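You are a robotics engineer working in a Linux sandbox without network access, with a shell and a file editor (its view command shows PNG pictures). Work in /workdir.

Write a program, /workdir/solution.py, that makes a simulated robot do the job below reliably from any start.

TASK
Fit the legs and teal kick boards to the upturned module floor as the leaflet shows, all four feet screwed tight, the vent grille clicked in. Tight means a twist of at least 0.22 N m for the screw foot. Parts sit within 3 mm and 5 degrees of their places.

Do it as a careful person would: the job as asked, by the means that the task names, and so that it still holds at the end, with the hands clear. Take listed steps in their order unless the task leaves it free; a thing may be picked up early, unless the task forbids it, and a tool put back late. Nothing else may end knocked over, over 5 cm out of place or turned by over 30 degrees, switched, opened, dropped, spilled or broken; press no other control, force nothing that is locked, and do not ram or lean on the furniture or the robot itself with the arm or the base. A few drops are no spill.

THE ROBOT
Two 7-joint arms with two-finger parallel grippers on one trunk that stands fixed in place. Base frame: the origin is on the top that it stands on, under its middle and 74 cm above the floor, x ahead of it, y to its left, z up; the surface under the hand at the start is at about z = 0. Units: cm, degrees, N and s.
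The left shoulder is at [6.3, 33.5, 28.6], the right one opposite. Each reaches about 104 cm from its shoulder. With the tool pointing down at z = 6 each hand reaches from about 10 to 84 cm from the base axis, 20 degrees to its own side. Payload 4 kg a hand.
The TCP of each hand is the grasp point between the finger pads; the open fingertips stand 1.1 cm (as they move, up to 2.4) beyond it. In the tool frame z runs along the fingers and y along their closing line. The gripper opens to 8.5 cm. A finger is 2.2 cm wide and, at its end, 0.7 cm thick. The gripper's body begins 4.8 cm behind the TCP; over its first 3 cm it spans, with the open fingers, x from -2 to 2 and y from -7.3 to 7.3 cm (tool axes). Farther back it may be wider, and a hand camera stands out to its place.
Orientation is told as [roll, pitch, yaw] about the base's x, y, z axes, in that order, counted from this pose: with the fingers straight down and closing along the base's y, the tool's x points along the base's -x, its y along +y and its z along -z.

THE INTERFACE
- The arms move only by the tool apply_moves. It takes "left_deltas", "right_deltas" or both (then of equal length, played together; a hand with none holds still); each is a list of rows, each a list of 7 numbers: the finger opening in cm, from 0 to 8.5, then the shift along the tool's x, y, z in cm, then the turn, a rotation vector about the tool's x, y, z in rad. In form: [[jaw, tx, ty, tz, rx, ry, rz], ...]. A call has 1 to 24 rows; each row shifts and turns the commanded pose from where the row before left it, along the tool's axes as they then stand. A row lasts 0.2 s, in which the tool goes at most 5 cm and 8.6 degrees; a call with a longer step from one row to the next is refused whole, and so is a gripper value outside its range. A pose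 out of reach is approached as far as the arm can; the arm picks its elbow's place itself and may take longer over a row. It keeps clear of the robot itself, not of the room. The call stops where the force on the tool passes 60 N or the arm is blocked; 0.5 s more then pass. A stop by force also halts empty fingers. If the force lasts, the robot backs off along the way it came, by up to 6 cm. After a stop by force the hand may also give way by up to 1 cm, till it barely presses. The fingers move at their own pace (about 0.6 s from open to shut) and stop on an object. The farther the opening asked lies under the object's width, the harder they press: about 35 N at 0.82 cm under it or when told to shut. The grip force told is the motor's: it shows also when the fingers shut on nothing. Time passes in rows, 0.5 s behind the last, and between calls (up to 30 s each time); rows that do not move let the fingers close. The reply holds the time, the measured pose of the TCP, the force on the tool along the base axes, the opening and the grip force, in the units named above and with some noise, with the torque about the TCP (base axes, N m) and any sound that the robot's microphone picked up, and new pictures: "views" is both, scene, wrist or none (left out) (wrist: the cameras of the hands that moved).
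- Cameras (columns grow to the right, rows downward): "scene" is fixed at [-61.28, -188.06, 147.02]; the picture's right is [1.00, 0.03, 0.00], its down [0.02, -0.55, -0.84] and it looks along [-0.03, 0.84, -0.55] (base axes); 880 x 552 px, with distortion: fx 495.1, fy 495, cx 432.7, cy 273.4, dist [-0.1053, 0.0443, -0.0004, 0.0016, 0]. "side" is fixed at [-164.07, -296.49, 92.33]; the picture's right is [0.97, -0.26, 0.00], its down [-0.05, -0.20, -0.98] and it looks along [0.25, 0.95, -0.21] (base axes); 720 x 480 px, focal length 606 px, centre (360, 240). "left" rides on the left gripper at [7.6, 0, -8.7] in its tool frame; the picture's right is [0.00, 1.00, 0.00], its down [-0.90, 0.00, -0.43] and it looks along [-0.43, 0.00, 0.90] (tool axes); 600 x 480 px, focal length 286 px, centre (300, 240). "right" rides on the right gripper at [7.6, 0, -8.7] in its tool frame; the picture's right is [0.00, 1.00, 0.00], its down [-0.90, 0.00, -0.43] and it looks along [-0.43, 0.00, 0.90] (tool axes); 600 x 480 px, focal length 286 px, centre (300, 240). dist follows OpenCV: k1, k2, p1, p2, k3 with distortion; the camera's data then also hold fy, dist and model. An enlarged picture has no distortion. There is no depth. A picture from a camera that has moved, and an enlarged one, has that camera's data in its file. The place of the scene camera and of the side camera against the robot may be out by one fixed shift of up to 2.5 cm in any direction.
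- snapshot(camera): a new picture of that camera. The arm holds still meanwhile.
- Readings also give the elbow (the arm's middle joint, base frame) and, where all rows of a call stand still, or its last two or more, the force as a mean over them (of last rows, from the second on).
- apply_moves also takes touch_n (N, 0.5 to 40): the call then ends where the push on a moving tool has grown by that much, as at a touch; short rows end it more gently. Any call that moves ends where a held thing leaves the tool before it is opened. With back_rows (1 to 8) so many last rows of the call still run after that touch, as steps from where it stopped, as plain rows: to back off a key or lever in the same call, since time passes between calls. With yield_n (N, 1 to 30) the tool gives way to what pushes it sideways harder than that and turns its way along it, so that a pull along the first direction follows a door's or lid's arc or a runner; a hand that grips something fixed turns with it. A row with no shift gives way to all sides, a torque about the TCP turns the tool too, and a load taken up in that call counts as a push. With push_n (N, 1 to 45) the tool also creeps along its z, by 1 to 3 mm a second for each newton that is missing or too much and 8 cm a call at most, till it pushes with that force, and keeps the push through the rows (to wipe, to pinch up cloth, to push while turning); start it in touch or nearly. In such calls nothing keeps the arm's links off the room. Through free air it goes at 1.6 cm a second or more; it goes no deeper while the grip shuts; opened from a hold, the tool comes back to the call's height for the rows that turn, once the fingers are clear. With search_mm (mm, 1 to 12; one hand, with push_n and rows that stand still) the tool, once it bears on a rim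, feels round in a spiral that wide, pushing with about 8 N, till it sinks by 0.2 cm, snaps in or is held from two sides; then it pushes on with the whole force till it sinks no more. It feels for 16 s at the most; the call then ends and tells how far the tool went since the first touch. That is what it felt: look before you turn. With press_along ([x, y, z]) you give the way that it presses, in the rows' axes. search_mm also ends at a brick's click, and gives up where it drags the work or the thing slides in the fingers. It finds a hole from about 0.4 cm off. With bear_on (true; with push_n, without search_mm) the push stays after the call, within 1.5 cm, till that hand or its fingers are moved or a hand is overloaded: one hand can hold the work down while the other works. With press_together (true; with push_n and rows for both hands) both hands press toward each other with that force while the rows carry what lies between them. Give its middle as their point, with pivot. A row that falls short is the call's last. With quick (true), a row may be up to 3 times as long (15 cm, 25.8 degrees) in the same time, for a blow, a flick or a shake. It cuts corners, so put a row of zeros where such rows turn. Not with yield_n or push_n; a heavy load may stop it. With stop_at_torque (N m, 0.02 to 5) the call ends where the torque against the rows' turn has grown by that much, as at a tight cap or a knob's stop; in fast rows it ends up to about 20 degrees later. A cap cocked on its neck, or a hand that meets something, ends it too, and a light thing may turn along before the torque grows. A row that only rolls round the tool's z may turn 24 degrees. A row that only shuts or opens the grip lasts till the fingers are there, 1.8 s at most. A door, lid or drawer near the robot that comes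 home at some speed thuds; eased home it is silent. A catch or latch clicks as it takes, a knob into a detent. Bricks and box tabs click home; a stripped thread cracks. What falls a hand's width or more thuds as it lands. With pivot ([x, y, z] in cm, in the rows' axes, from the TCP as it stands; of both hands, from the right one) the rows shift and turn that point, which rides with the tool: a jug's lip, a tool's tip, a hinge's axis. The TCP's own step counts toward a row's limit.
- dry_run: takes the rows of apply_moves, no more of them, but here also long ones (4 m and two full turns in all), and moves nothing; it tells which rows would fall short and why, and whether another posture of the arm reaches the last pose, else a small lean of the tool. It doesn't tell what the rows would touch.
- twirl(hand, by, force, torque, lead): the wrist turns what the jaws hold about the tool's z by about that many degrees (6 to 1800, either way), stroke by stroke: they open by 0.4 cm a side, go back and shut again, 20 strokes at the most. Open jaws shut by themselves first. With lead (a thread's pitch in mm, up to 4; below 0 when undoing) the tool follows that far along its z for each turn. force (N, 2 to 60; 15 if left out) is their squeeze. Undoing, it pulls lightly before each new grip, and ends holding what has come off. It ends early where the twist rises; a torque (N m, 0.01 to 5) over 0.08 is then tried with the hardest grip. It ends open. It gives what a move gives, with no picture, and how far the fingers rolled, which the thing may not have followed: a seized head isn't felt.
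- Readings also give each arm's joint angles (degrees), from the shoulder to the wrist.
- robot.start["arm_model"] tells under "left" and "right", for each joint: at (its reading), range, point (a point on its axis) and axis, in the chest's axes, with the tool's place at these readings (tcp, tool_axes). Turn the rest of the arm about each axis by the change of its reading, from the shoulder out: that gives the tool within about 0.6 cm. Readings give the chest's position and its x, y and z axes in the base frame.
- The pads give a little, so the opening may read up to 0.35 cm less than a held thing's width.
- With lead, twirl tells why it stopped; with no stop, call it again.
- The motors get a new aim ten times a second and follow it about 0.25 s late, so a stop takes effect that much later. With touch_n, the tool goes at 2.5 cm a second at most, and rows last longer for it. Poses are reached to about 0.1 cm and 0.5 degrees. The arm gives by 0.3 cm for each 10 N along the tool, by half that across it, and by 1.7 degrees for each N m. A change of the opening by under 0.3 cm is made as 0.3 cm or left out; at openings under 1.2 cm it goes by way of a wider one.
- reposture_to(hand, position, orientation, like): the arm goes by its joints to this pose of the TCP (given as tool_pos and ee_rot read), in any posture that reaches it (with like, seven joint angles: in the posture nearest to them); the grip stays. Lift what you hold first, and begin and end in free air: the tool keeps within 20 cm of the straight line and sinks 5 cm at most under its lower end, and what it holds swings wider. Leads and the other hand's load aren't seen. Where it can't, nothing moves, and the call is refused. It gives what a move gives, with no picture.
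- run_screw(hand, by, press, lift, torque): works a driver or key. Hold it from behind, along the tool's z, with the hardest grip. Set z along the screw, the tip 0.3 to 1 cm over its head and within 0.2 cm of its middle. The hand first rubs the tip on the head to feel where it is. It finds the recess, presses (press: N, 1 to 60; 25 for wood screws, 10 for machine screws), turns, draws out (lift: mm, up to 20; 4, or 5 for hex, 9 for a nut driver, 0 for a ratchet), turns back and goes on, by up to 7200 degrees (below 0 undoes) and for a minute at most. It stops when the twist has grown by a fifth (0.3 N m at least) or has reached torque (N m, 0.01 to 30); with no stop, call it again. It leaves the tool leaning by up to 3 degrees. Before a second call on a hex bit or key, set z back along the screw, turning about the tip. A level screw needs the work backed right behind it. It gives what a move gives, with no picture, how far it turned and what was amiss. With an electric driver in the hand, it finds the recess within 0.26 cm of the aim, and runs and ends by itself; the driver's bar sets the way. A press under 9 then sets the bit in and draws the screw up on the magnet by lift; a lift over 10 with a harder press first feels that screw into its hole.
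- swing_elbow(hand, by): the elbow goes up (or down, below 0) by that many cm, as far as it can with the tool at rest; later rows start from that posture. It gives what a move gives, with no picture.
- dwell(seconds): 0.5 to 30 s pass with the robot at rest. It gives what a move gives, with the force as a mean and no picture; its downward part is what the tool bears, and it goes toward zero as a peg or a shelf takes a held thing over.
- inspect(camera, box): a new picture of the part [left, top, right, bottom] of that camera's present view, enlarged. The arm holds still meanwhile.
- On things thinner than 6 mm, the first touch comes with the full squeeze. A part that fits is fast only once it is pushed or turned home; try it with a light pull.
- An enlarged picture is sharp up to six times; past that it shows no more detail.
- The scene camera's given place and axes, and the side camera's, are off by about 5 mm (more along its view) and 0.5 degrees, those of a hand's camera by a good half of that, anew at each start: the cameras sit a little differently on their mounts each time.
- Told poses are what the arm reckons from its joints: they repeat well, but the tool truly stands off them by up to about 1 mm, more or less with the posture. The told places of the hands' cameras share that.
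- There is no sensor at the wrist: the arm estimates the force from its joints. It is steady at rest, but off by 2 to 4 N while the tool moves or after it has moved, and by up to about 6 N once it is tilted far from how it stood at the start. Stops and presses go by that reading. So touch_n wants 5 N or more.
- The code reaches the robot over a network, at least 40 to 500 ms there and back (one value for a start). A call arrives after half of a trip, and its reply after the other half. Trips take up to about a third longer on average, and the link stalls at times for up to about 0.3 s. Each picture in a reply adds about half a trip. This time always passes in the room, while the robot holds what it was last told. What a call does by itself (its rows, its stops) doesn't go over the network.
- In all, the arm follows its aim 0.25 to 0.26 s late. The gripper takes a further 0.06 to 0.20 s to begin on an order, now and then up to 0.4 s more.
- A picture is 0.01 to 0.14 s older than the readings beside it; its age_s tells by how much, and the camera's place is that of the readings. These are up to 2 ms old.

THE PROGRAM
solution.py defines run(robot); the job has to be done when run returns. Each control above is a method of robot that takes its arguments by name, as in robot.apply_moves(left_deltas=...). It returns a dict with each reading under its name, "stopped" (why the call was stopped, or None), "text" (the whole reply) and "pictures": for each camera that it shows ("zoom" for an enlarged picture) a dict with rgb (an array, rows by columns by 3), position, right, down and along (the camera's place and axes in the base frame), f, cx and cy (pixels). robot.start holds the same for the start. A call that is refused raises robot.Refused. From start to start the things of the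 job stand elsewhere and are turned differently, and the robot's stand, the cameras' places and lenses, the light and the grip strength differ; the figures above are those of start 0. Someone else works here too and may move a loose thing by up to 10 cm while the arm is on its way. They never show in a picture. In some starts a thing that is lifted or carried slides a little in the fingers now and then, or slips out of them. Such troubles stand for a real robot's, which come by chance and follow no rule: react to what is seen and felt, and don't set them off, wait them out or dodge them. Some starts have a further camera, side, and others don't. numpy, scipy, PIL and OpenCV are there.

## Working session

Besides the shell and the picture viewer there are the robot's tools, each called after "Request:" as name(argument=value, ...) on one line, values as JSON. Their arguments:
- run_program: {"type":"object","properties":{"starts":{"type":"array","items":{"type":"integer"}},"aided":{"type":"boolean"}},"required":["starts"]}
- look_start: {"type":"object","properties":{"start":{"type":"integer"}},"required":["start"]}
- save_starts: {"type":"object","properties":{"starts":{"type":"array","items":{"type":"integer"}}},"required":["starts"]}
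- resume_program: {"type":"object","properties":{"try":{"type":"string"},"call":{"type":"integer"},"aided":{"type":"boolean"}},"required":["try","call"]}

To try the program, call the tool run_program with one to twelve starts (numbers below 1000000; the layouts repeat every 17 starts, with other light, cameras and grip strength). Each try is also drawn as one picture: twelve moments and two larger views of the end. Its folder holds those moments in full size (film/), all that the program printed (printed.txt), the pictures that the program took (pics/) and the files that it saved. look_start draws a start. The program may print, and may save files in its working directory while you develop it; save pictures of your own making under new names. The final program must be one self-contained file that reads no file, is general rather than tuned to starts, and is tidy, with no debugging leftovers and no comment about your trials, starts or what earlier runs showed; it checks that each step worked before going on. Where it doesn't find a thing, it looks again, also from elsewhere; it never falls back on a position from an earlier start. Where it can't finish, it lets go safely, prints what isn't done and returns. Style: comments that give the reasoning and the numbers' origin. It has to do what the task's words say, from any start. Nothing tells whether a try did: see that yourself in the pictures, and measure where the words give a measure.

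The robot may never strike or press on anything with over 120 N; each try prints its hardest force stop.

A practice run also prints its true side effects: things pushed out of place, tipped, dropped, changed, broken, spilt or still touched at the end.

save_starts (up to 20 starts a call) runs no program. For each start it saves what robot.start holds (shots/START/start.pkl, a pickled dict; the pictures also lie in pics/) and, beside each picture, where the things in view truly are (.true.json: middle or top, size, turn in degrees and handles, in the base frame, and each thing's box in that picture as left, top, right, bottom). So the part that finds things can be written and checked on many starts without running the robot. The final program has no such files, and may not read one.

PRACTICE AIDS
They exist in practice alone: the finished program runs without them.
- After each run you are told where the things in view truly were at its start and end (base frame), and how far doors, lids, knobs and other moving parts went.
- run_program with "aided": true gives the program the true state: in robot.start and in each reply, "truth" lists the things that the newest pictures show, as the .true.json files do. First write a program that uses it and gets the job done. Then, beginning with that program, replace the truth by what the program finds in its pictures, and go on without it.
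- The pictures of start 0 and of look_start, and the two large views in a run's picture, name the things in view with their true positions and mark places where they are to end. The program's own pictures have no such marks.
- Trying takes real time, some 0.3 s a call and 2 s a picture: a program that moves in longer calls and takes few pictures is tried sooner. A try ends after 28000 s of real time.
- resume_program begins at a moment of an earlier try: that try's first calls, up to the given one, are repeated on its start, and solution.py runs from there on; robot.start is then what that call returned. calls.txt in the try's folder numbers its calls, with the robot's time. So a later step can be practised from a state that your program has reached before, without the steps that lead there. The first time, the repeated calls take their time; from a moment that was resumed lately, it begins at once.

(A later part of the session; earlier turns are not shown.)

```bash
cd /workdir && cat src/h_job.py
```

```text
# ----------------------------------------------------------------------------- the job

TOUCH = 8.0  # N; the force reading is off by up to 4 N while the arm moves
CREEP = 0.25  # cm a row where the part may meet something: the stop's delay then adds under 10 N
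PITCH = 1.25  # mm, measured on a foot as it goes down
TIGHT = 0.65  # N m; the 0.22 asked for, with room for the twist reading's error of 0.3
ATTEMPTS = 24  # steps for one part: two if all goes well, up to six after each fall
SQUARE = min(GRIPS[FOOT], key=lambda grip: grip.cost)


class Job(Lookout):

    def __init__(self, robot):
        super().__init__(robot)
        self.examined = None  # the grille, once it is known which way up it lies
        self.choice = None  # part, arm and grip of the last pick
        self.flaws = []  # what is left undone

    def pick(self, parts):
        """Takes up one of these parts. Best is a grip that fits it at once, next one from
        which the other hand can take it, and last one that brings it into the open."""
        kind = parts[0].kind
        if kind is GRILLE and abs(parts[0].T[2, 2]) < 0.5 and parts[0] is not self.examined:
            self.turn_right_way_up(parts[0])
            self.examined = parts[0]
        chosen = self.choose(parts, (self.seating, self.passing, self.standing, self.staging))
        if chosen is None:
            for part in parts:
                part.doubtful = True
            raise Setback(f'no hand can get at the {kind.name}', parts[0].middle)
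        part, arm, grip, part.T = chosen
        self.choice = part, arm, grip
        self.park(self.other(arm))
        arm.set_jaw(grip.opening)
        self.travel(arm, part.T @ grip.T @ pose(-STAND_OFF * Z))
        view = self.look(arm)
        self.confirm(part, view)
        self.update([view])
        if part not in self.loose or not self.take(arm, part, grip):
            raise Setback(f'the fingers missed the {kind.name}', part.middle)
        self.loose.remove(part)
        arm.rise(8)
        self.measure_hold(arm, [self.look(arm)])

    def take(self, arm, part, grip):
        """Moves in from the stand-off and shuts the fingers; backs off if that fails."""
        goal = part.T @ grip.T
        arm.line(goal @ pose(-0.7 * STAND_OFF * Z))
        for force in (TOUCH + 2, TOUCH + 6):  # the lighter touch is now and then a false one
            if gap(arm.T, goal)[0] > 0.25:
                arm.line(goal, 0.5, touch_n=force)
        if gap(arm.T, goal)[0] < 0.3 and arm.close(part, grip):
            return True
        arm.back_off(STAND_OFF)
        return False

    def pass_over(self, giver, meeting, grip):
        """Passes the giver's part to the other hand."""
        taker, part = self.other(giver), giver.load
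        self.park(taker)
        self.travel(giver, meeting @ giver.grip.T)
        taker.set_jaw(grip.opening)
        self.travel(taker, meeting @ grip.T @ pose(-STAND_OFF * Z))
        self.check_hold(giver, [self.look(giver), self.look(taker)])
        if not self.take(taker, part, grip):
            raise Setback(f'the {taker.name} hand missed the {part.kind.name}')
        giver.release()
        giver.back_off(STAND_OFF + 2)
        self.measure_hold(taker, [self.look(taker), self.look(giver)])

    def set_down(self, arm, place):
        """Puts the held part on the bench."""
        part = arm.load
        self.park(self.other(arm))
        self.travel(arm, pose(8 * Z) @ place @ arm.grip.T)
        view = self.look(arm)
        self.check_hold(arm, [view])
        self.update([view])
        arm.line(pose(2 * Z) @ place @ arm.grip.T, 0.5, touch_n=TOUCH + 4)
        self.lower(arm, place[2, 3] - 0.05)
        if part.T[2, 3] > place[2, 3] + 1:
            arm.rise(8)
            raise Setback(f'something is in the way of the {part.kind.name}')
        arm.release()
        part.T = part.kind.grounded(place, 0)
        self.loose.append(part)
        arm.back_off(STAND_OFF)

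    def line_up(self, arm, local):
        """Brings the held part just over its place, which is given in the floor's frame. Part
        and floor are measured in the same picture, till one shows that nothing is left to correct."""
        above = pose((PLACES[arm.load.kind][1] + 0.7) * Z)
        for _ in range(4):
            arm.settle(above @ self.floor.T @ local @ arm.grip.T)
            view = self.look(arm)
            self.check_hold(arm, [view])
            self.check_floor(view)
            if (np.array(gap(arm.load.T, above @ self.floor.T @ local)) < (0.15, 1.5)).all():
                break
        arm.settle(above @ self.floor.T @ local @ arm.grip.T)

    def lower(self, arm, height):
        """Lowers the held part straight down to this height. Tells whether it got there."""
        for _ in range(2):  # a touch stop is now and then a false one
            arm.line(pose((height - arm.load.T[2, 3]) * Z) @ arm.T, CREEP, touch_n=TOUCH)
            if arm.load.T[2, 3] < height + 0.3:
                return True
        return False

    def insert(self, arm, place):
        """Lowers the held part into its place and lets go of it there."""
        part, kind = arm.load, arm.load.kind
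        local, entry = inv(self.floor.T) @ place, PLACES[kind][1]
        self.park(self.other(arm))
        self.travel(arm, pose((entry + 3) * Z) @ place @ arm.grip.T)
        self.check_hold(arm, [self.look(arm)])
        self.line_up(arm, local)
        # A foot sinks 0.4 cm on to its stud before the thread takes it.
        height = local[2, 3] + (entry - 0.4 if kind is FOOT else 0)
        arm.heard = ''
        if not self.lower(arm, height) and part.T[2, 3] > height + (0.8 if kind is GRILLE else 0):
            arm.play([UPRIGHT] * 2, push_n=TOUCH, search_mm=3, press_along=(arm.T[:3, :3].T @ -Z).tolist())
            self.lower(arm, height)
        clicked = kind is not GRILLE or part.T[2, 3] < height + 0.8 and self.click(arm)
        self.measure_hold(arm, [self.look(arm)])
        too_high = part.middle[2] - kind.middle[2] - height
        if too_high > 0.35 or not clicked:
            arm.rise(entry + 3 - too_high)
            if kind is GRILLE and 0.25 < too_high < 0.8:  # on its flush side it stands 0.45 cm too high
                arm.grip = Grip(inv(GRILLE_FLIP) @ arm.grip.T, arm.grip.width)
            raise Setback(f'the {kind.name} did not go in')
        if kind is FOOT:
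            self.start_thread(arm)
        arm.release()
        part.T = self.floor.T @ local
        self.fitted.append(part)
        fast = kind is GRILLE or kind is FOOT and self.tighten(arm, part)
        arm.back_off(STAND_OFF)
        self.verify(part, fast, self.look(arm))

    def verify(self, part, fast, view):
        """Checks a part that has just been fitted; if in doubt, from other sides too. One that is
        not in its place counts as loose again, unless a pull at it would lift the whole floor."""
        kind, found = part.kind, None
        for heading in (90, 270, None):
            if view:
                self.check_floor(view)
                good, seen = self.in_place(part, [view])
                if good and (fast or kind is not FOOT):
                    return
                found = seen or found
            view = heading and self.view_of(part.middle, heading + np.array([0, -45, 45]), 16)
        if fast or kind is FOOT and found:
            self.flaws.append(f'a {kind.name} is not ' + ('seen in its place' if fast else 'tight'))
            return
        self.fitted.remove(part)
        if found:
            found.doubtful = True
            self.loose.append(found)
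        raise Setback(f'the {kind.name} is not in its place', part.middle)

    def click(self, arm):
        """Presses the grille home, no harder than it takes for its catch to be heard."""
        for force in (20, 30, 40):
            if not any(sound in arm.heard for sound in ('snap', 'click')):
                arm.line(pose(-1.6 * Z) @ arm.T, 0.12, touch_n=force)
        return any(sound in arm.heard for sound in ('snap', 'click'))

    def start_thread(self, arm):
        """Turns the foot in about its own axis, which need not be the tool's, under a light push."""
        step = inv(arm.T) @ arm.load.T @ spin(Z, -7) @ arm.grip.T
        rows = int(np.clip((150 - arm.posture()[5]) / 7, 1, 24))
        arm.play([step] * rows, push_n=6)

    def tighten(self, arm, foot):
        """Screws the foot down till the twist stops it, and then once more to see that it holds. Tells whether it does."""
        square = pose(0.55 * Z) @ foot.T @ FOOT.symmetry @ SQUARE.T
        arm.set_jaw(SQUARE.opening)
        arm.settle(square[gap(arm.T, square)[1].argmin()])
        for _ in range(6):
            reply = arm.call('twirl', hand=arm.name, by=1080, force=15, torque=TIGHT, lead=PITCH)
            arm.jaw = arm.width
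            if 'torque' in (reply['stopped'] or '') and abs(reply['fingers rolled']) < 20:
                return True
        return False

    def bring_on(self, arm, afresh):
        """Fits the held part if this grip can, else passes it to the other hand, else sets it
        down to be taken anew; with afresh, sets it down in any case."""
        if not afresh:
            _, place = self.seating(arm, arm.load, arm.grip)
            if place is not None:
                return self.insert(arm, place)
            _, meeting, grip = self.passing(arm, arm.load, arm.grip)
            if meeting is not None:
                return self.pass_over(arm, meeting, grip)
        arm.load.doubtful = afresh
        self.failed.append(self.choice)
        self.set_down(arm, self.useful_place(arm))

    def fit_part(self, kind):
        """Fits one part of this kind, whatever it takes on the way."""
        goal, last_seen, mishaps, self.failed = len(self.fitted) + 1, self.floor.middle, 0, []
        for _ in range(ATTEMPTS):
            arm = next((arm for arm in self.arms if arm.load), None)
            if arm is None:
                self.search(kind, last_seen)
                parts, mishaps = [part for part in self.loose if part.kind is kind], 0
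                if not parts:
                    raise Setback(f'a {kind.name} is nowhere to be found')
            try:
                self.bring_on(arm, afresh=mishaps > 2) if arm else self.pick(parts)
            except Setback as setback:
                print(f'Trying again: {setback}.')
                mishaps += 1
                if setback.spot is not None:
                    last_seen = setback.spot
                if self.choice:
                    self.failed.append(self.choice)
            if len(self.fitted) == goal:
                return
        raise Setback(f'a {kind.name} could not be fitted')

    def clear_away(self):
        """Puts down what a hand still holds, and parks both."""
        for arm in self.arms:
            for _ in range(3):
                with suppress(Setback):
                    if arm.load:
                        self.set_down(arm, self.useful_place(arm))
            with suppress(Setback):
                if arm.load:  # then gently on to whatever is under it
                    self.lower(arm, 0)
                    arm.release()
                    arm.back_off(STAND_OFF)
        for arm in self.arms:
            with suppress(Setback):
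                self.park(arm)


def run(robot):
    job = Job(robot)
    try:
        job.survey()
        for kind, count in KIT.items():
            for _ in range(count):
                job.fit_part(kind)
    except Setback as setback:
        done = [part.kind for part in job.fitted]
        left = ', '.join(f'{count - done.count(kind)} x {kind.name}' for kind, count in KIT.items() if done.count(kind) < count)
        job.flaws.append(f'{setback}; still to be fitted: {left}')
    if job.floor:
        job.clear_away()
    print('Not done: ' + '; '.join(job.flaws) if job.flaws else 'Done: legs, kick boards, feet and grille are fitted.')
```

```bash
cd /workdir && cat src/e_grips.py src/f_cell.py
```

```text
# ------------------------------------------------------------------------------- grips

class Grip:
    """A way to hold a part: the tool's pose in the part's frame, the part's width between
    the pads, and a cost that ranks the grips."""

    def __init__(self, T, width, cost=0.0):
        self.T, self.hold, self.width, self.cost = T, inv(T), width, cost
        self.opening = width + 2.0


def grips(kind, points, approaches, closing, width, bite, leans, cost=0.0):
    """Grips on these points of a part. The hand comes along an approach, leaning about its
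    closing line, and the fingertips' deepest corner reaches by bite past the point."""
    found = []
    for point, approach, side, lean in product(points, approaches, (1,) if kind.round and not closing[2] else (1, -1), leans):
        y = side * closing
        z = spin(y, lean)[:3, :3] @ approach
        reach = (bite - 1.1 * abs(np.sin(np.radians(lean)))) / np.cos(np.radians(lean))
        T = pose(point + (reach - fingertip(width)) * z)
        T[:3, :3] = np.c_[np.cross(y, z), y, z]
        if gripper(width + 0.2).distance(apply(inv(T), kind.skin)).min() > 0:
            found.append(Grip(T, width, cost + abs(lean) / 40 + (lean / 45) ** 2 + 0.03 * abs(point[0])))
    return found


def leans(most):
    return np.arange(-most, most + 1, 15)


# The first grips of each kind are those that fit it. The others take a part that lies on
# its side or its head; their bite leaves the fingertips 2.5 mm above the bench.
GRIPS = {
    LEG: grips(LEG, [(0, 0, 3.8)], [-Z, Z], Y, 2.58, 1.2, leans(45))
    + grips(LEG, [(0, 0, 3.0), (0, 0, 2.0)], [X], Y, 2.58, 1.2, leans(45), 0.3),
    FOOT: grips(FOOT, [(0, 0, 1.4)], [-Z], Y, 4.2, 0.7, leans(30))
    + grips(FOOT, [(0, 0, 1.4)], [Z], Y, 4.2, 0.45, leans(30))
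    + grips(FOOT, [(0, 0, 1.4)], [X], Y, 4.2, 1.2, leans(45), 0.3)
    + grips(FOOT, [(0, 0, 1.05)], [X], Z, 2.1, 0.8, [0], 1),
    SHORT: grips(SHORT, grid((0, -1.5, 1.5), [0], [4.4]), [-Z], Y, 1.2, 1.2, leans(30))
    + grips(SHORT, grid((0, -2.5, 2.5), [0], [1.4]), [Z], Y, 1.2, 1.2, leans(30))
    + grips(SHORT, grid((0, -2.5, 2.5), [0], [2.9]), [Y, -Y], Z, 5.8, 0.35, leans(30)),
    LONG: grips(LONG, grid((0, -1.5, 1.5), [0], [1.6]), [-Z], Y, 1.2, 0.7, leans(30))
    + grips(LONG, grid((-6.3, 6.3), [0], [4.4]), [-Z], Y, 1.2, 1.2, leans(30), 1.5)
    + grips(LONG, grid((0, -3, 3), [0], [1.2]), [Z], Y, 1.2, 0.8, leans(30))
    + grips(LONG, grid((0, -3, 3), [0], [1.17]), [Y, -Y], Z, 2.35, 0.35, leans(30)),
    GRILLE: grips(GRILLE, grid((0, -0.8, 0.8), [0], [2.5]), [-Z], Y, 1.8, 1.3, leans(15))
    + grips(GRILLE, grid((0, -3.7, 3.7), [0], [1.4]), [Z], Y, 1.8, 1.3, leans(30))
    + grips(GRILLE, grid((0, -3.7, 3.7), [0], [1.95]), [Y, -Y], Z, 3.9, 0.65, leans(30)),
}

# The leaflet's places, in the floor's frame: the long board closes the side marked FRONT.
# With each goes the height above it from which on the part slides over a stud or into the notch.
PLACES = {
    LEG: ([pose((x, y, FLOOR_TOP)) for x, y in STUDS], 6.7),
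    SHORT: ([pose((0, -13.4, FLOOR_TOP)), pose((0, 13.4, FLOOR_TOP), 180 * Z)], 5.5),
    LONG: ([pose((-9.3, 0, FLOOR_TOP), -90 * Z)], 5.8),
    FOOT: ([pose((x, y, 7.4)) for x, y in STUDS], 1.1),
    GRILLE: ([pose((-9.3, 0, 3.7), -90 * Z)], 3.9),
}


# ------------------------------------------------------------------------ moving about

TABLE = box((-15, 80), 150, (-4, 0))
POLE = tube(0, 0, (0, 100), 3.0) + tube(0, 0, (0, 4), 6.0)
# The jig, in the floor's frame: corner blocks, and the two rails of the board rack.
JIG = (join(box((8 * x, 12 * x), (12 * y, 16 * y), (0, 1.5)) for x, y in grid((-1, 1), (-1, 1)))
       + join(box((x - 0.9, x + 0.9), (17, 42), (0, 1.25)) for x in (-0.5, 4.5)))
# The bench, in the floor's frame; a wall stands behind it and a shelf rack beyond its left end.
BENCH = box((-39, 41), 65, (-0.1, 0))
ROOM = box((41, 60), 150, (0, 150)) + box((-7, 60), (64, 120), (0, 120))
STAND_OFF = 6.0  # from where the hand comes straight in to a grip


def tool_at(x, y, z, yaw, lean=0.0):
    """A tool pose that points down. The camera looks toward the heading yaw; a lean swings
    the fingers that way too, which lifts the camera's side."""
    return pose((x, y, z), yaw * Z) @ DOWN @ spin(Y, -lean)


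def drawn_back(T):
    """The tool at T and on its straight way there."""
    return T @ pose(np.outer([0, 0.5, 1], -STAND_OFF * Z))


@lru_cache(None)
def probe(opening):
    """Points on the hand, dense on the fingers and sparser on the body."""
    solids = gripper(round(opening, 1))
    return np.vstack([solids[:12].skin(1.2), solids[12:].skin(3.0)])


def clearances(points, obstacles):
    """How near the points come to each solid, up to 4 cm."""
    points = points.reshape(-1, 3)
    room = obstacles.distance(points[::12]).min(axis=1)
    near = room < 8
    room[near] = obstacles[near].distance(points).min(axis=1)
    return np.minimum(room, 4)


class Cell:
    """The two arms and what is known to stand about them."""

    def __init__(self, robot):
        readings = dict(robot.start)
        self.left, self.right = self.arms = [Arm(robot, name, readings) for name in ('left', 'right')]
        self.floor = self.leaflet = None
        self.loose, self.fitted = [], []
        self.failed = []  # part, arm and grip of the picks that came to nothing
        self.chance = np.random.default_rng(0)

    def other(self, arm):
        return self.right if arm is self.left else self.left

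    def parts(self):
        return [part for part in (*self.loose, *self.fitted, self.left.load, self.right.load) if part]

    def screens(self, *leave_out):
        """The solids of all known things but these."""
        return [part.solids for part in (self.floor, self.leaflet, *self.parts()) if part and part not in leave_out]

    def missing(self):
        known = [part.kind for part in self.parts()]
        return [kind for kind, count in KIT.items() if known.count(kind) < count]

    def obstacles(self, arm, leave_out=None, alone=False):
        """All that the arm must not touch; the bench and the floor's panel come first. Where a
        size is known only roughly, or the robot would refuse to come nearer, the solid is grown."""
        solids = TABLE
        if self.floor:
            solids += self.floor.solids + (JIG + ROOM).moved(self.floor.T)
        solids += POLE.grown(1.5) + join(a.limbs()[:1] for a in self.arms).grown(1.0)
        # Until the leaflet is found, the whole back of the bench is taken to be as high as it.
        solids += self.leaflet.solids.grown(1.0) if self.leaflet else box((48, 80), 150, (0, 27))
        if not alone:
            solids += self.other(arm).body().grown(1.5)
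        return join([solids] + [part.solids for part in self.parts() if part not in (leave_out, arm.load)])

    def room(self, arm, poses, obstacles, opening, carried=()):
        """The clearance that hand, forearm and carried points keep from each solid over these poses."""
        points = np.vstack([probe(round(opening, 1)), np.reshape(carried, (-1, 3))])
        forearm = apply(arm.frames(arm.joints(poses))[0], np.outer(np.linspace(0, arm.fore, 7), Z))
        return np.minimum(clearances(apply(poses, points), obstacles),
                          obstacles.distance(forearm.reshape(-1, 3)).min(axis=1) - 5)

    def route(self, arm, goal):
        """A free path to the goal, or None. Ways grow from both ends till they meet: first
        straight up over the work, then with the arm folded, then through postures drawn at random."""
        if np.isinf(arm.strain(goal)):
            return None
        obstacles, opening = self.obstacles(arm), max(arm.width, arm.jaw)
        carried = apply(arm.grip.hold, arm.load.kind.skin) if arm.load else ()
        ends, start, end = np.array([arm.T, goal]), arm.posture(), arm.joints(goal)
        lifts = np.array([[pose(max(0, height - T[2, 3]) * Z) @ T for T in ends] for height in (17, 21, 26, 33)])
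        # The arm cuts corners, so it keeps 2 cm off; less only from what stands close to an end.
        at_ends, over_ends = (self.room(arm, poses, obstacles, opening, carried) - 0.25
                              for poses in (ends, lifts.reshape(-1, 4, 4)))
        wanted = np.minimum(at_ends, np.clip(over_ends, 0.8, 2))

        def free(a, b):
            path = arm.sweep(a, b, 0.5)
            return all((self.room(arm, path[i:i + 6], obstacles, opening, carried) > wanted).all()
                       for i in range(0, len(path), 6))

        def grow(ways, q):
            if np.isfinite(arm.strain(arm.frames(q)[1])):
                for way in sorted(ways, key=lambda way: norm(way[-1] - q))[:2]:
                    if free(way[-1], q):
                        ways.append(way + [q])
                        return ways[-1]

        def joined(out, back):
            stops = out + back[::-1]
            stops = [q for q, after in zip(stops, stops[1:]) if norm(after - q) > 1] or [start]
            return np.concatenate(list(map(arm.sweep, stops, stops[1:] + [end])))

        outward, backward = [[start]], [[end]]
        folded = [np.r_[q[0], -20, 130, 0, 70, q[5]] for q in (start, end)]
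        for pair in (*arm.joints(lifts), folded):
            for ways, q in zip((outward, backward), pair):
                if 1 < np.abs(q - ways[-1][-1]).max() < 90:
                    grow(ways, q)
            if free(outward[-1][-1], backward[-1][-1]):
                return joined(outward[-1], backward[-1])
        for spread in np.linspace(8, 35, 200):
            q = start + (end - start) * self.chance.random() + spread * self.chance.normal(size=6)
            out, back = grow(outward, q), grow(backward, q)
            if out and back:
                return joined(out, back)

    def travel(self, arm, goal):
        # An arm that is badly wound up would swing its elbow out: it first goes where it can unwind.
        heading, *_, roll = arm.posture()
        _, detour = arm.frames(np.array([np.clip(heading, -45, 45), 0, 100, 0, 80, roll]))
        for stop in (detour, goal) if arm.winding > 70 else (goal,):
            path = self.route(arm, stop)
            if path is not None:
                stopped = arm.follow(path)
                if stopped or (np.array(gap(arm.T, stop)) > (0.6, 2.5)).any():
                    raise Setback(f'the {arm.name} hand did not get there ({stopped or "out of reach"})')
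                arm.unwind()
        if path is None:
            raise Setback(f'no free way for the {arm.name} hand')

    def parking(self, arm):
        """A pose aside, 48 cm from the floor's middle on the arm's own side."""
        goal = tool_at(28, self.floor.T[1, 3] + 48 * np.sign(arm.shoulder[1]), 32, 0)
        return goal @ spin(Z, np.clip(arm.posture()[5], -90, 90) - arm.joints(goal)[5])

    def park(self, arm):
        if gap(arm.T, self.parking(arm))[0] > 3:
            self.travel(arm, self.parking(arm))

    # Choosing among poses and grips. Costs add up; an infinite one means that it can't be done.

    def workspace(self, arm, leave_out=None):
        """The obstacles once the other arm is parked."""
        other = self.other(arm)
        return self.obstacles(arm, leave_out, alone=True) + other.body(self.parking(other)).grown(2.5)

    def easiest(self, arm, places, grip, obstacles, rise):
        """Of these poses of a part, the one at which this grip is easiest to take or let go,
        with its cost. The open hand needs room along its axis, the shut one upward."""
        tools = places @ grip.T
        strain = np.maximum(arm.strain(tools), np.maximum(arm.strain(tools @ pose(-STAND_OFF * Z)),
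                                                          arm.strain(pose(rise * Z) @ tools)))
        strain += (arm.joints(tools)[:, 5] / 400) ** 2
        strain[tools[:, 2, 2] > -0.45] = np.inf  # any flatter, and the wrist meets the bench
        least, best = np.inf, None
        for i in np.argsort(strain):
            if strain[i] >= least - 0.1:
                break
            room = np.minimum(self.room(arm, drawn_back(tools[i]), obstacles, grip.opening),
                              self.room(arm, pose(np.outer([0, 0.5, 1], rise * Z)) @ tools[i], obstacles, grip.width))
            # The bench and the panel are known to a millimetre, so nearness to them costs nothing.
            cost = strain[i] + 2 * (np.maximum(0, 1.2 - room[2:]) ** 2).sum()
            if room.min() > 0.12 and cost < least:
                least, best = cost, places[i]
        return least, best

    def vacant(self, kind):
        """The places that still want a part of this kind."""
        places = [self.floor.T @ place for place in PLACES[kind][0]]
        return [T for T in places if not any(part.kind is kind and gap(part.T, T)[0] < 2 for part in self.fitted)]

    def seating(self, arm, part, grip):
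        """The cost of fitting a part with this grip, and its pose there. A foot must be held
        square, since it is turned in the same grip."""
        kind = part.kind
        if kind is FOOT and grip.T[2, 2] > -np.cos(np.radians(9)):
            return np.inf, None
        places = np.concatenate([T @ kind.symmetry for T in self.vacant(kind)])
        return self.easiest(arm, places, grip, self.workspace(arm, part), PLACES[kind][1] + 3)

    def passing(self, giver, part, give):
        """The cost of passing a part to the other hand so that this can fit it; the part's
        pose as the hands meet, and the taker's grip. The arms agree to 2 mm; before the part
        is taken, more room is asked between the hands, since the grip will be a little off."""
        taker, best = self.other(giver), (np.inf, None, None)
        obstacles = self.obstacles(giver, part, alone=True)
        # On a round part the two pairs of fingers stand crosswise.
        rolls = spin(Z, np.array([90, -90] if part.kind.round else [0]))
        takes = [Grip(roll @ grip.T, grip.width, grip.cost) for grip in GRIPS[part.kind] if grip.T[2, 2] < -0.7 for roll in rolls]
        for take in sorted(takes, key=lambda grip: grip.cost):
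            if take.cost >= best[0]:
                break
            room = min(clearances(apply(poses, probe(opening)), gripper(b.width).moved(b.T)).min()
                       for a, b in ((take, give), (give, take))
                       for poses, opening in ((drawn_back(a.T), a.opening), (a.T, a.width)))
            cost = take.cost + 2 * max(0, 1.2 - room) ** 2
            if room < (0.3 if giver.load is part else 0.55) or cost >= best[0]:
                continue
            cost += self.seating(taker, part, take)[0]
            hands = (giver, give), (taker, take)
            strain = sum(np.maximum(arm.strain(MEETINGS @ grip.T), arm.strain(MEETINGS @ grip.T @ pose(-STAND_OFF * Z)))
                         + (arm.joints(MEETINGS @ grip.T)[:, 3:] / 250) ** 2 @ np.ones(3) for arm, grip in hands)
            for i in np.argsort(strain)[:25]:
                if cost + strain[i] >= best[0]:
                    break
                T = MEETINGS[i]
                if all(self.room(arm, drawn_back(T @ grip.T), obstacles + other.limbs(T @ others.T), grip.opening).min() > 3
                       for (arm, grip), (other, others) in (hands, hands[::-1])):
                    best = cost + strain[i], T, take
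        return best

    def put_downs(self, arm, part, grip, upright=False):
        """Yields ways to set a part down in the open, as cost and pose, the usual rests first.
        Failing these, it is let go 6 mm over the bench, and at last just as it hangs in the hand."""
        kind, obstacles = part.kind, self.workspace(arm, part)
        # Spots near the middle line are within both arms' reach.
        free, spots = grid((31, 35, 39, 43), steps(52, 4), [2]), []
        room = obstacles[1:].distance(free).min(axis=0) - kind.reach
        for spot in free[np.argsort(0.05 * np.abs(free[:, 1]) - np.minimum(room, 6))]:
            if len(spots) < 3 and all(norm(spot - other) > 11 for other in spots):
                spots.append(spot)
        rests = [UPRIGHT] if upright else [*kind.rests, kind.grounded(DOWN @ grip.hold, 0)]
        for (rank, rest), air, (x, y, _) in product(enumerate(rests), (0, 0.6), spots):
            rest = pose(air * Z - Part(kind, rest).middle * [1, 1, 0]) @ rest
            rolls = kind.symmetry[:None if kind.round else 1]
            found = [self.easiest(arm, pose((x, y, 0), yaw * Z) @ rest @ rolls, grip, obstacles, 8)
                     for yaw in range(0, 1 if kind.round and abs(rest[2, 2]) > 0.99 else 360, 30)]
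            for cost, place in sorted(found, key=lambda way: way[0]):
                if place is not None and obstacles[2:].distance(apply(place, kind.skin)).min() > 0.8:
                    yield cost + 3 * rank + 2 * air, place

    def standing(self, arm, part, grip):
        return next(self.put_downs(arm, part, grip, upright=True), (np.inf, None))

    def staging(self, arm, part, grip):
        return next(self.put_downs(arm, part, grip), (np.inf, None))

    def choose(self, parts, onwards):
        """Which of the parts to take, with the arm, its grip and the part's pose for it; or None.
        onwards are the ways to go on once it is in the hand, the best first."""
        picks = []
        for part, arm in product(parts, self.arms):
            kind, obstacles = part.kind, self.workspace(arm, part)
            # A part that lies on the module floor is in the way of the others, so it goes first.
            bias = 0.02 * abs(part.middle[1] - arm.shoulder[1]) + 5 * (support(self.floor, kind, part.middle) != FLOOR_TOP)
            for grip in GRIPS[kind]:
                cost, T = self.easiest(arm, part.T @ kind.symmetry[:None if kind.round else 1], grip, obstacles, 8)
                tried = sum(a is arm and (p is part) + (g is grip) for p, a, g in self.failed)
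                picks.append((cost + grip.cost + bias + 0.7 * tried, part, arm, grip, T))
        picks.sort(key=lambda pick: pick[0])
        least, best = np.inf, None
        for rank, onward in enumerate(onwards):
            for cost, part, arm, grip, T in picks:
                if cost + 4 * rank < least:
                    cost += 4 * rank + onward(arm, part, grip)[0]
                    if cost < least:
                        least, best = cost, (part, arm, grip, T)
        return best

    def useful_place(self, arm):
        """Where to set the held part down so that the next grip can go on with it, if there is such a place."""
        part, held = arm.load, arm.load.T
        places = [place for _, place in islice(self.put_downs(arm, part, arm.grip), 12)]
        if not places:
            raise Setback(f'there is no place to put the {part.kind.name}')
        for onward, part.T in product((self.seating, self.passing, self.standing), places):
            if self.choose([part], [onward]):
                break
        else:
            part.T = places[self.chance.integers(len(places))]
        place, part.T = part.T, held
        return place


# Where a part may be passed from hand to hand: before the robot's chest, turned any way.
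MEETINGS = np.array([pose(spot) @ spin(Z, yaw) @ spin(Y, pitch) @ spin(Z, roll)
                     for spot in grid((32, 40), (-10, 10), (24, 32))
                     for yaw, pitch, roll in grid(range(0, 360, 30), range(0, 181, 30), range(0, 360, 30))
                     if 0 < pitch < 180 or roll == 0])
```

```bash
cd /workdir && cat src/d_arm.py src/g_lookout.py
```

```text
# -------------------------------------------------------------------------------- arms

OPEN = 8.5  # the fingers' widest opening


class Setback(Exception):
    """A step did not work out and may be tried again. With a spot, a part went missing there."""

    def __init__(self, why, spot=None):
        super().__init__(why)
        self.spot = spot


class Arm:
    """One arm. The robot picks the elbow's place itself, so plans are made for the plain
    elbow-up posture, in which the arm has six joints and one solution for each pose."""

    # Joint ranges as told, for base, shoulder, elbow, forearm roll, wrist bend, wrist roll.
    # The wrist bend is kept on one side of straight, and short of where the camera comes
    # near the forearm. The base keeps from turning backward, which would wind up the arm.
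    LOW = np.array([-125, -120, 8, -170, -1, -172])
    HIGH = np.array([125, 120, 143, 170, 105, 172])
    ROW = 4.6, 8.0  # a little under the longest row allowed

    def __init__(self, robot, name, readings):
        self.robot, self.name, self.readings = robot, name, readings
        model = robot.start['arm_model'][name]
        points = np.array(model['point']) + robot.start['chest position']
        self.shoulder = np.r_[points[0, :2], points[1, 2]]
        self.upper, self.fore = norm(points[3] - points[1]), norm(points[5] - points[3])
        self.hand = norm(np.array(model['tcp']) - model['point'][5])
        self.base_sign = np.sign(model['axis'][0][2])
        self.roll_sign = np.sign(np.dot(model['axis'][6], model['tool_axes'][2]))
        self.jaw = OPEN
        self.mount = UPRIGHT  # how the camera really sits, against its told place
        self.warmth = None  # of the bench's colour, as this camera sees it
        self.heard = ''  # the sounds during its moves
        self.load = self.grip = None  # the part in the hand, and how it is held

    def reading(self, name):
        return np.array(self.readings[f'{self.name}_{name}'])

    @property
    def T(self):
        turn = Rotation.from_euler('xyz', self.reading('ee_rot'), degrees=True)
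        return pose(self.reading('tool_pos'), turn.as_rotvec(degrees=True)) @ DOWN

    @property
    def width(self):
        return float(self.reading('grip_width'))

    @property
    def winding(self):
        """How far the upper arm is rolled, which in the planned posture it is not."""
        return abs(self.reading('joint angles')[2])

    def joints(self, T):
        w = T[..., :3, 3] - self.hand * T[..., :3, 2] - self.shoulder
        bend = np.arccos(np.clip(((w * w).sum(axis=-1) - self.upper ** 2 - self.fore ** 2)
                                 / (2 * self.upper * self.fore), -1, 1))
        heading = np.arctan2(w[..., 1], w[..., 0])
        rise = (np.arctan2(np.hypot(w[..., 0], w[..., 1]), w[..., 2])
                - np.arctan2(self.fore * np.sin(bend), self.upper + self.fore * np.cos(bend)))
        W = spin(Y, -np.degrees(rise + bend)) @ spin(Z, -np.degrees(heading)) @ T @ spin(Z, 180)
        return np.degrees(np.stack([heading, rise, bend, np.arctan2(W[..., 1, 2], W[..., 0, 2]),
                                    np.arccos(np.clip(W[..., 2, 2], -1, 1)),
                                    np.arctan2(W[..., 2, 1], -W[..., 2, 0])], axis=-1))

    def frames(self, q):
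        """The poses of elbow and tool at these joint angles."""
        q = np.moveaxis(q, -1, 0)
        elbow = pose(self.shoulder) @ spin(Z, q[0]) @ spin(Y, q[1]) @ pose(self.upper * Z) @ spin(Y, q[2])
        return elbow, (elbow @ pose(self.fore * Z) @ spin(Z, q[3]) @ spin(Y, q[4]) @ spin(Z, q[5] + 180)
                       @ pose(self.hand * Z))

    def strain(self, T):
        """0 for a comfortable pose, rising to about 1 at a joint's limit, infinite beyond."""
        q = self.joints(T)
        room = np.minimum(q - self.LOW, self.HIGH - q)
        tight = np.maximum(0, 1 - room / [35, 20, 12, 60, 15, 30]) ** 2
        return np.where(room.min(axis=-1) > 0, tight.sum(axis=-1), np.inf)

    def posture(self):
        """The present joint angles, with the wrist roll on the side where it really is."""
        q = self.joints(self.T)
        q[5] += 360 * np.round((self.roll_sign * self.reading('joint angles')[6] - q[5]) / 360)
        return q

    def sweep(self, a, b, rows=1.0):
        """The tool's poses, so many rows apart, as the joints go evenly from a to b."""
        fine = self.frames(np.linspace(a, b, 21))[1]
        n = max(1, int(np.ceil(20 / rows * (np.array(gap(fine[:-1], fine[1:])).T / self.ROW).max())))
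        return self.frames(np.linspace(a, b, n + 1))[1][1:]

    def limbs(self, T=None):
        """Base, upper arm and forearm as they stand now, or would with the tool at T.
        The tubes are 9 cm thick."""
        elbow = self.reading('elbow') if T is None else self.frames(self.joints(T))[0][:3, 3]
        wrist = apply(self.T if T is None else T, -self.hand * Z[None])[0]
        return (tube(*self.shoulder[:2], (0, self.shoulder[2] + 5), 5.2)
                + link(self.shoulder, elbow, 5.2) + link(elbow, wrist, 4.8))

    def body(self, T=None):
        opening = round(min(self.width, OPEN), 1)
        return self.limbs(T) + gripper(opening).moved(self.T if T is None else T)

    def call(self, method, **arguments):
        try:
            reply = getattr(self.robot, method)(**arguments)
        except self.robot.Refused as refusal:
            raise Setback(f'the robot refused a move ({refusal})')
        self.readings.update(reply)
        self.heard += str(reply.get('heard', ''))
        if self.load:
            self.load.T = self.T @ self.grip.hold
            if self.jaw == 0 and self.width < self.grip.width - 0.6:
                part, self.load = self.load, None
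                raise Setback(f'the {part.kind.name} slipped out of the fingers', part.middle)
        return reply

    def play(self, moves, **options):
        """Runs moves, given as poses in the tool frame, and tells why they were stopped."""
        rows = [[self.jaw, *D[:3, 3].tolist(), *np.radians(turn_of(D)).tolist()] for D in moves]
        return self.call('apply_moves', **{self.name + '_deltas': rows}, **options)

    def follow(self, path, **options):
        """Goes along poses that lie a row apart. Returns why it was stopped, or None."""
        for i in range(0, len(path), 24):
            poses = np.concatenate([self.T[None], path[i:i + 24]])
            if (np.array(gap(poses[0], poses[1])) > (4.95, 8.55)).any():
                return 'off its path'
            stopped = self.play(inv(poses[:-1]) @ poses[1:], **options)['stopped']
            if stopped:
                return stopped

    def line(self, goal, step=ROW[0], **options):
        """Goes straight to the goal, in rows of at most this length."""
        start = self.T
        D = inv(start) @ goal
        n = max(1, int(np.ceil(max(np.array(gap(start, goal)) / (step, self.ROW[1])))))
        share = np.arange(1, n + 1)[:, None] / n
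        return self.follow(start @ pose(share * D[:3, 3], share * turn_of(D)), **options)

    def settle(self, goal):
        """One move ends up to 1 mm off; a correction or two bring that to 0.4 mm."""
        for _ in range(3):
            if (np.array(gap(self.T, goal)) < (0.04, 0.3)).all():
                break
            self.line(goal)

    def unwind(self):
        """Brings the arm back to the planned posture. The first and third joints can be wound
        against each other till one runs into its end; with the upper arm about upright they
        share an axis, and unwind with the tool nearly at rest."""
        q = self.posture()
        if self.winding > 50 and abs(q[1]) < 13 and self.T[2, 3] > 28:
            like = np.insert(q * [self.base_sign, 1, 1, 0, 1, self.roll_sign], 2, 0)
            with suppress(Setback):
                self.call('reposture_to', hand=self.name, position=self.reading('tool_pos').tolist(),
                          orientation=self.reading('ee_rot').tolist(), like=like.tolist())
        if norm(self.limbs().T[1, :3, 3] - self.limbs(self.T).T[1, :3, 3]) > 5:
            self.call('swing_elbow', hand=self.name, by=20)

    def set_jaw(self, opening):
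        self.jaw = opening
        self.play([UPRIGHT])

    def close(self, part, grip):
        """Shuts the fingers on the part. They read up to 0.35 cm less than its width."""
        self.set_jaw(0.0)
        if not -0.45 < self.width - grip.width < 0.25:
            self.set_jaw(grip.opening)
            return False
        self.load, self.grip = part, grip
        return True

    def release(self):
        self.load = None
        self.set_jaw(self.grip.opening)

    def back_off(self, by):
        self.line(self.T @ pose(-by * Z))

    def rise(self, by):
        self.line(pose(by * Z) @ self.T)


# ----------------------------------------------------------------------- looking about

class Lookout(Cell):
    """Keeps what is known of the cell up to date."""

    def look(self, arm):
        picture = arm.play([UPRIGHT], views='wrist')['pictures'][arm.name]
        return View(arm, picture, join(a.body() for a in self.arms) + POLE)

    def strange(self, view):
        """Yields the spots on the bench where the view shows something not known, each with the
        missing kinds of its colour."""
        for teal, pixel in blobs(view, BENCH.moved(self.floor.T), join(self.screens())):
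            yield view.cast(pixel[None], 3 if teal else 2)[0], [kind for kind in self.missing() if (kind.colour == TEAL) == teal]

    def update(self, views, sure=False):
        """Forgets the loose parts that are not where they were, and adds those not known yet."""
        for part in list(self.loose):
            screens = self.screens(part)
            backed = [backing(part, view, screens) for view in views if share_seen(part, view, screens) > 0.7]
            if backed and max(backed) < 0.3:
                self.loose.remove(part)
        tried = []
        for view in views:
            for spot, kinds in self.strange(view):
                if all(norm(spot - other) > 1 for other in tried):
                    tried.append(spot)
                    part = identify(kinds, spot, self.floor, views, self.screens())
                    if part:
                        part.doubtful = not sure
                        self.loose.append(part)

    def views_from(self, arm, poses):
        """Pictures from those of the poses that the hand gets to. Shut fingers would hide their middle."""
        views = []
        for T in poses:
            with suppress(Setback):
                self.travel(arm, T)
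                arm.jaw = arm.jaw if arm.load else OPEN
                views.append(self.look(arm))
        return views

    def tour(self):
        """Pictures of the bench about the floor. Small parts lie to its right, boards to its left.
        Close views from three sides tell a camera's error from the floor's."""
        # Stops are y from the floor, height and heading.
        tours = {self.right: ((-47, 30, 90), (-20, 30, 90), (0, 22, 90), (0, 19, 180), (0, 22, 270), (-33, 30, 270)),
                 self.left: ((42, 30, 270), (14, 30, 270), (0, 22, 270), (0, 19, 180), (0, 22, 90), (23, 30, 90))}
        views = []
        for arm, tour in tours.items():
            with suppress(Setback):
                self.park(self.other(arm))
            views += self.views_from(arm, [tool_at(32, self.floor.T[1, 3] + y, z, yaw) for y, z, yaw in tour])
        return views

    def survey(self):
        """Finds the floor, calibrates both cameras on it, and finds the leaflet and the parts."""
        for arm in self.arms:
            arm.rise(32 - arm.T[2, 3])
        for y in (0, 20, -20, 10, -10):
            views = (self.views_from(self.right, [tool_at(30, y - 40, 32, 90)])
                     + self.views_from(self.left, [tool_at(30, y + 18, 32, 270)]))
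            self.floor = find_floor(views) if views else None
            if self.floor:
                views += self.tour()
                fit([self.floor], [view for view in views if view.eye[2] < 33], (1, 1, 0, 0, 0, 3))
                if fit([self.floor], views, (1, 1, 0, 0, 0, 1), calibrate=True) > 0.6:
                    self.leaflet = find_leaflet(self.floor, views)
                    return self.update(views, sure=True)
                self.floor, self.left.mount, self.right.mount = None, UPRIGHT, UPRIGHT
        raise Setback('the module floor was not found')

    def view_of(self, spot, headings, distance, leans=(0, 15, 30)):
        """A picture of the spot from whichever hand gets most easily to this distance, or None."""
        poses = np.array([tool_at(*spot, *turn) @ pose(-distance * Z) for turn in product(headings, leans)])
        extra = np.tile(np.arange(len(leans)), len(headings)) * 0.2
        options = []
        for arm in self.arms:
            way = np.abs(arm.joints(poses) - arm.posture()).max(axis=1) / 200
            options += zip(arm.strain(poses) + extra + way + 0.02 * abs(spot[1] - arm.shoulder[1]), [arm] * len(poses), poses)
        for cost, arm, T in sorted(options, key=lambda option: option[0]):
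            if cost < np.inf and self.room(arm, T[None], self.workspace(arm), OPEN).min() > 2:
                with suppress(Setback):
                    self.park(self.other(arm))
                return next(iter(self.views_from(arm, [T])), None)

    def examine(self, kind, spot):
        """Looks at a spot from three sides, and adds the part of this kind that lies there, if any."""
        first = np.degrees(np.arctan2(spot[1], spot[0])) + self.chance.uniform(-30, 30)
        views = [self.view_of(spot, first + turn + np.array([0, -25, 25]), 11 + kind.reach, (15, 30, 0))
                 for turn in (-115, 0, 115)]
        views = [view for view in views if view]
        part = recognise(kind, spot, self.floor, views, self.screens(), self.chance) if views else None
        if part:
            self.loose.append(part)

    def search(self, kind, last_seen):
        """Makes sure of the parts of this kind. Missing ones are looked for about where one was
        last seen, then all over the bench, and then once more from the other side."""
        stops = grid((16, 32, 48), self.floor.T[1, 3] + steps(50, 20), [0])
        stops = [last_seen * [1, 1, 0]] * 3 + sorted(stops, key=lambda stop: norm(stop - last_seen))
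        leads, tried = [], []
        for i, stop in enumerate(stops * 2):
            for part in [part for part in self.loose if part.kind is kind and part.doubtful]:
                self.loose.remove(part)
                leads.insert(0, part.middle)
            for spot in leads:
                if kind in self.missing() and sum(norm(spot - other) < 4 for other in tried) < 2:
                    tried.append(spot)
                    self.examine(kind, spot)
            if kind not in self.missing():
                return
            view, leads = self.view_of(stop, 90 + 180 * i + np.array([0, -45, 45]), 26), []
            if view:
                self.leaflet = self.leaflet or find_leaflet(self.floor, [view])
                self.update([view])
                leads = sorted((spot for spot, kinds in self.strange(view) if kind in kinds), key=lambda spot: norm(spot - stop))

    def turn_right_way_up(self, grille):
        """Settles which long side of a lying grille is its flush top. That side mirrors the
        bench and takes its warm colour; the channel along the bottom stays grey."""
        greyness = {}
        for side in (1, -1):
            outward = side * grille.T[:3, 2]
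            heading = np.degrees(np.arctan2(-outward[1], -outward[0]))
            view = self.view_of(grille.middle + 2 * outward, heading + np.array([0, -25, 25]), 12, (15, 0, 30))
            if view is None:
                continue
            self.confirm(grille, view)
            up, z = np.sign(grille.T[2, 1]), 1.95 + 1.95 * side
            face, bench = (np.median(lookup(view.warm, view.pixels(apply(grille.T, grid(steps(4, 0.3), *strip)))))
                           for strip in ((up * np.linspace(-0.45, 0.3, 4), [z]), ([-0.9 * up], z + side * np.linspace(0.3, 0.7, 3))))
            greyness[side] = bench - face
        # A channel reads 0.3 to 0.5, a top mostly under 0.15: a side not seen counts as in between.
        if greyness.get(1, 0.28) > greyness.get(-1, 0.28):
            grille.T = grille.T @ GRILLE_FLIP

    def confirm(self, part, view):
        """Refines a loose part's pose from close by, or finds that it has been moved."""
        if likeness(part, [view], self.screens(part)) < 0.62:
            self.loose.remove(part)
            self.update([view])
            raise Setback(f'the {part.kind.name} is not where it was', part.middle)

    def measure_hold(self, arm, views):
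        """Measures how the part really sits in the hand, and returns the share of its edges
        that match. Between the flat pads it can sink and pivot, but hardly leave their plane."""
        part, screens = arm.load, self.screens(arm.load)

        def guess(T, play, odds):
            trial = Part(part.kind, T)
            match = fit([trial], views, play, arm.T, screens)
            return odds * match * evidence(trial, views, screens), match, trial.T

        # Dark edges are faint, so a slide is believed only if it fits a quarter better.
        pads = arm.T @ pose((fingertip(arm.grip.width) - 1) * Z)
        guesses = [guess(part.T, (0.2, 0.1, 0.15, 0.7, 2, 0.7), 1.25)]
        guesses += [guess(pads @ pose(0.6 * Z, pivot * Y) @ inv(pads) @ part.T, (0.7, 0.1, 0.6, 0.7, 7, 0.7), 1)
                    for pivot in steps(28, 14)]
        _, match, part.T = max(guesses, key=lambda guess: guess[0])
        arm.grip = Grip(inv(part.T) @ arm.T, arm.grip.width)
        return match

    def check_hold(self, arm, views):
        """Measures the hold, and has the step planned anew if the part has slid much."""
        before = arm.grip.T
        if self.measure_hold(arm, views) < 0.25 or arm.load.kind.colour == TEAL and off_shade(arm.load, views, self.screens(arm.load)):
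            raise Setback(f'the {arm.load.kind.name} is not seen in the hand')
        if (np.array(gap(before, arm.grip.T)) > (0.7, 8)).any():
            raise Setback(f'the {arm.load.kind.name} has slid in the fingers')

    def check_floor(self, view):
        """Fits the floor anew, with all that is on it, so that it and the held part are seen
        with the same camera error."""
        body = [self.floor] + self.fitted
        return fit(body, [view], (0.3, 0.3, 0, 0, 0, 1), screens=self.screens(*body))

    def in_place(self, part, views):
        """Whether a fitted part is seen within the task's 3 mm and 5 degrees of its place, and the part
        as it is seen, if at all. Studs and notch leave it little room but to stand too high."""
        seen = Part(part.kind, part.T)
        if fit([seen], views, (0.12, 0.12, 0.9, 4, 4, 0.5), screens=self.screens(part)) < 0.45:
            return False, None
        return norm(seen.middle - part.middle) < 0.3 and gap(seen.T, part.T)[1] < 5, seen
```

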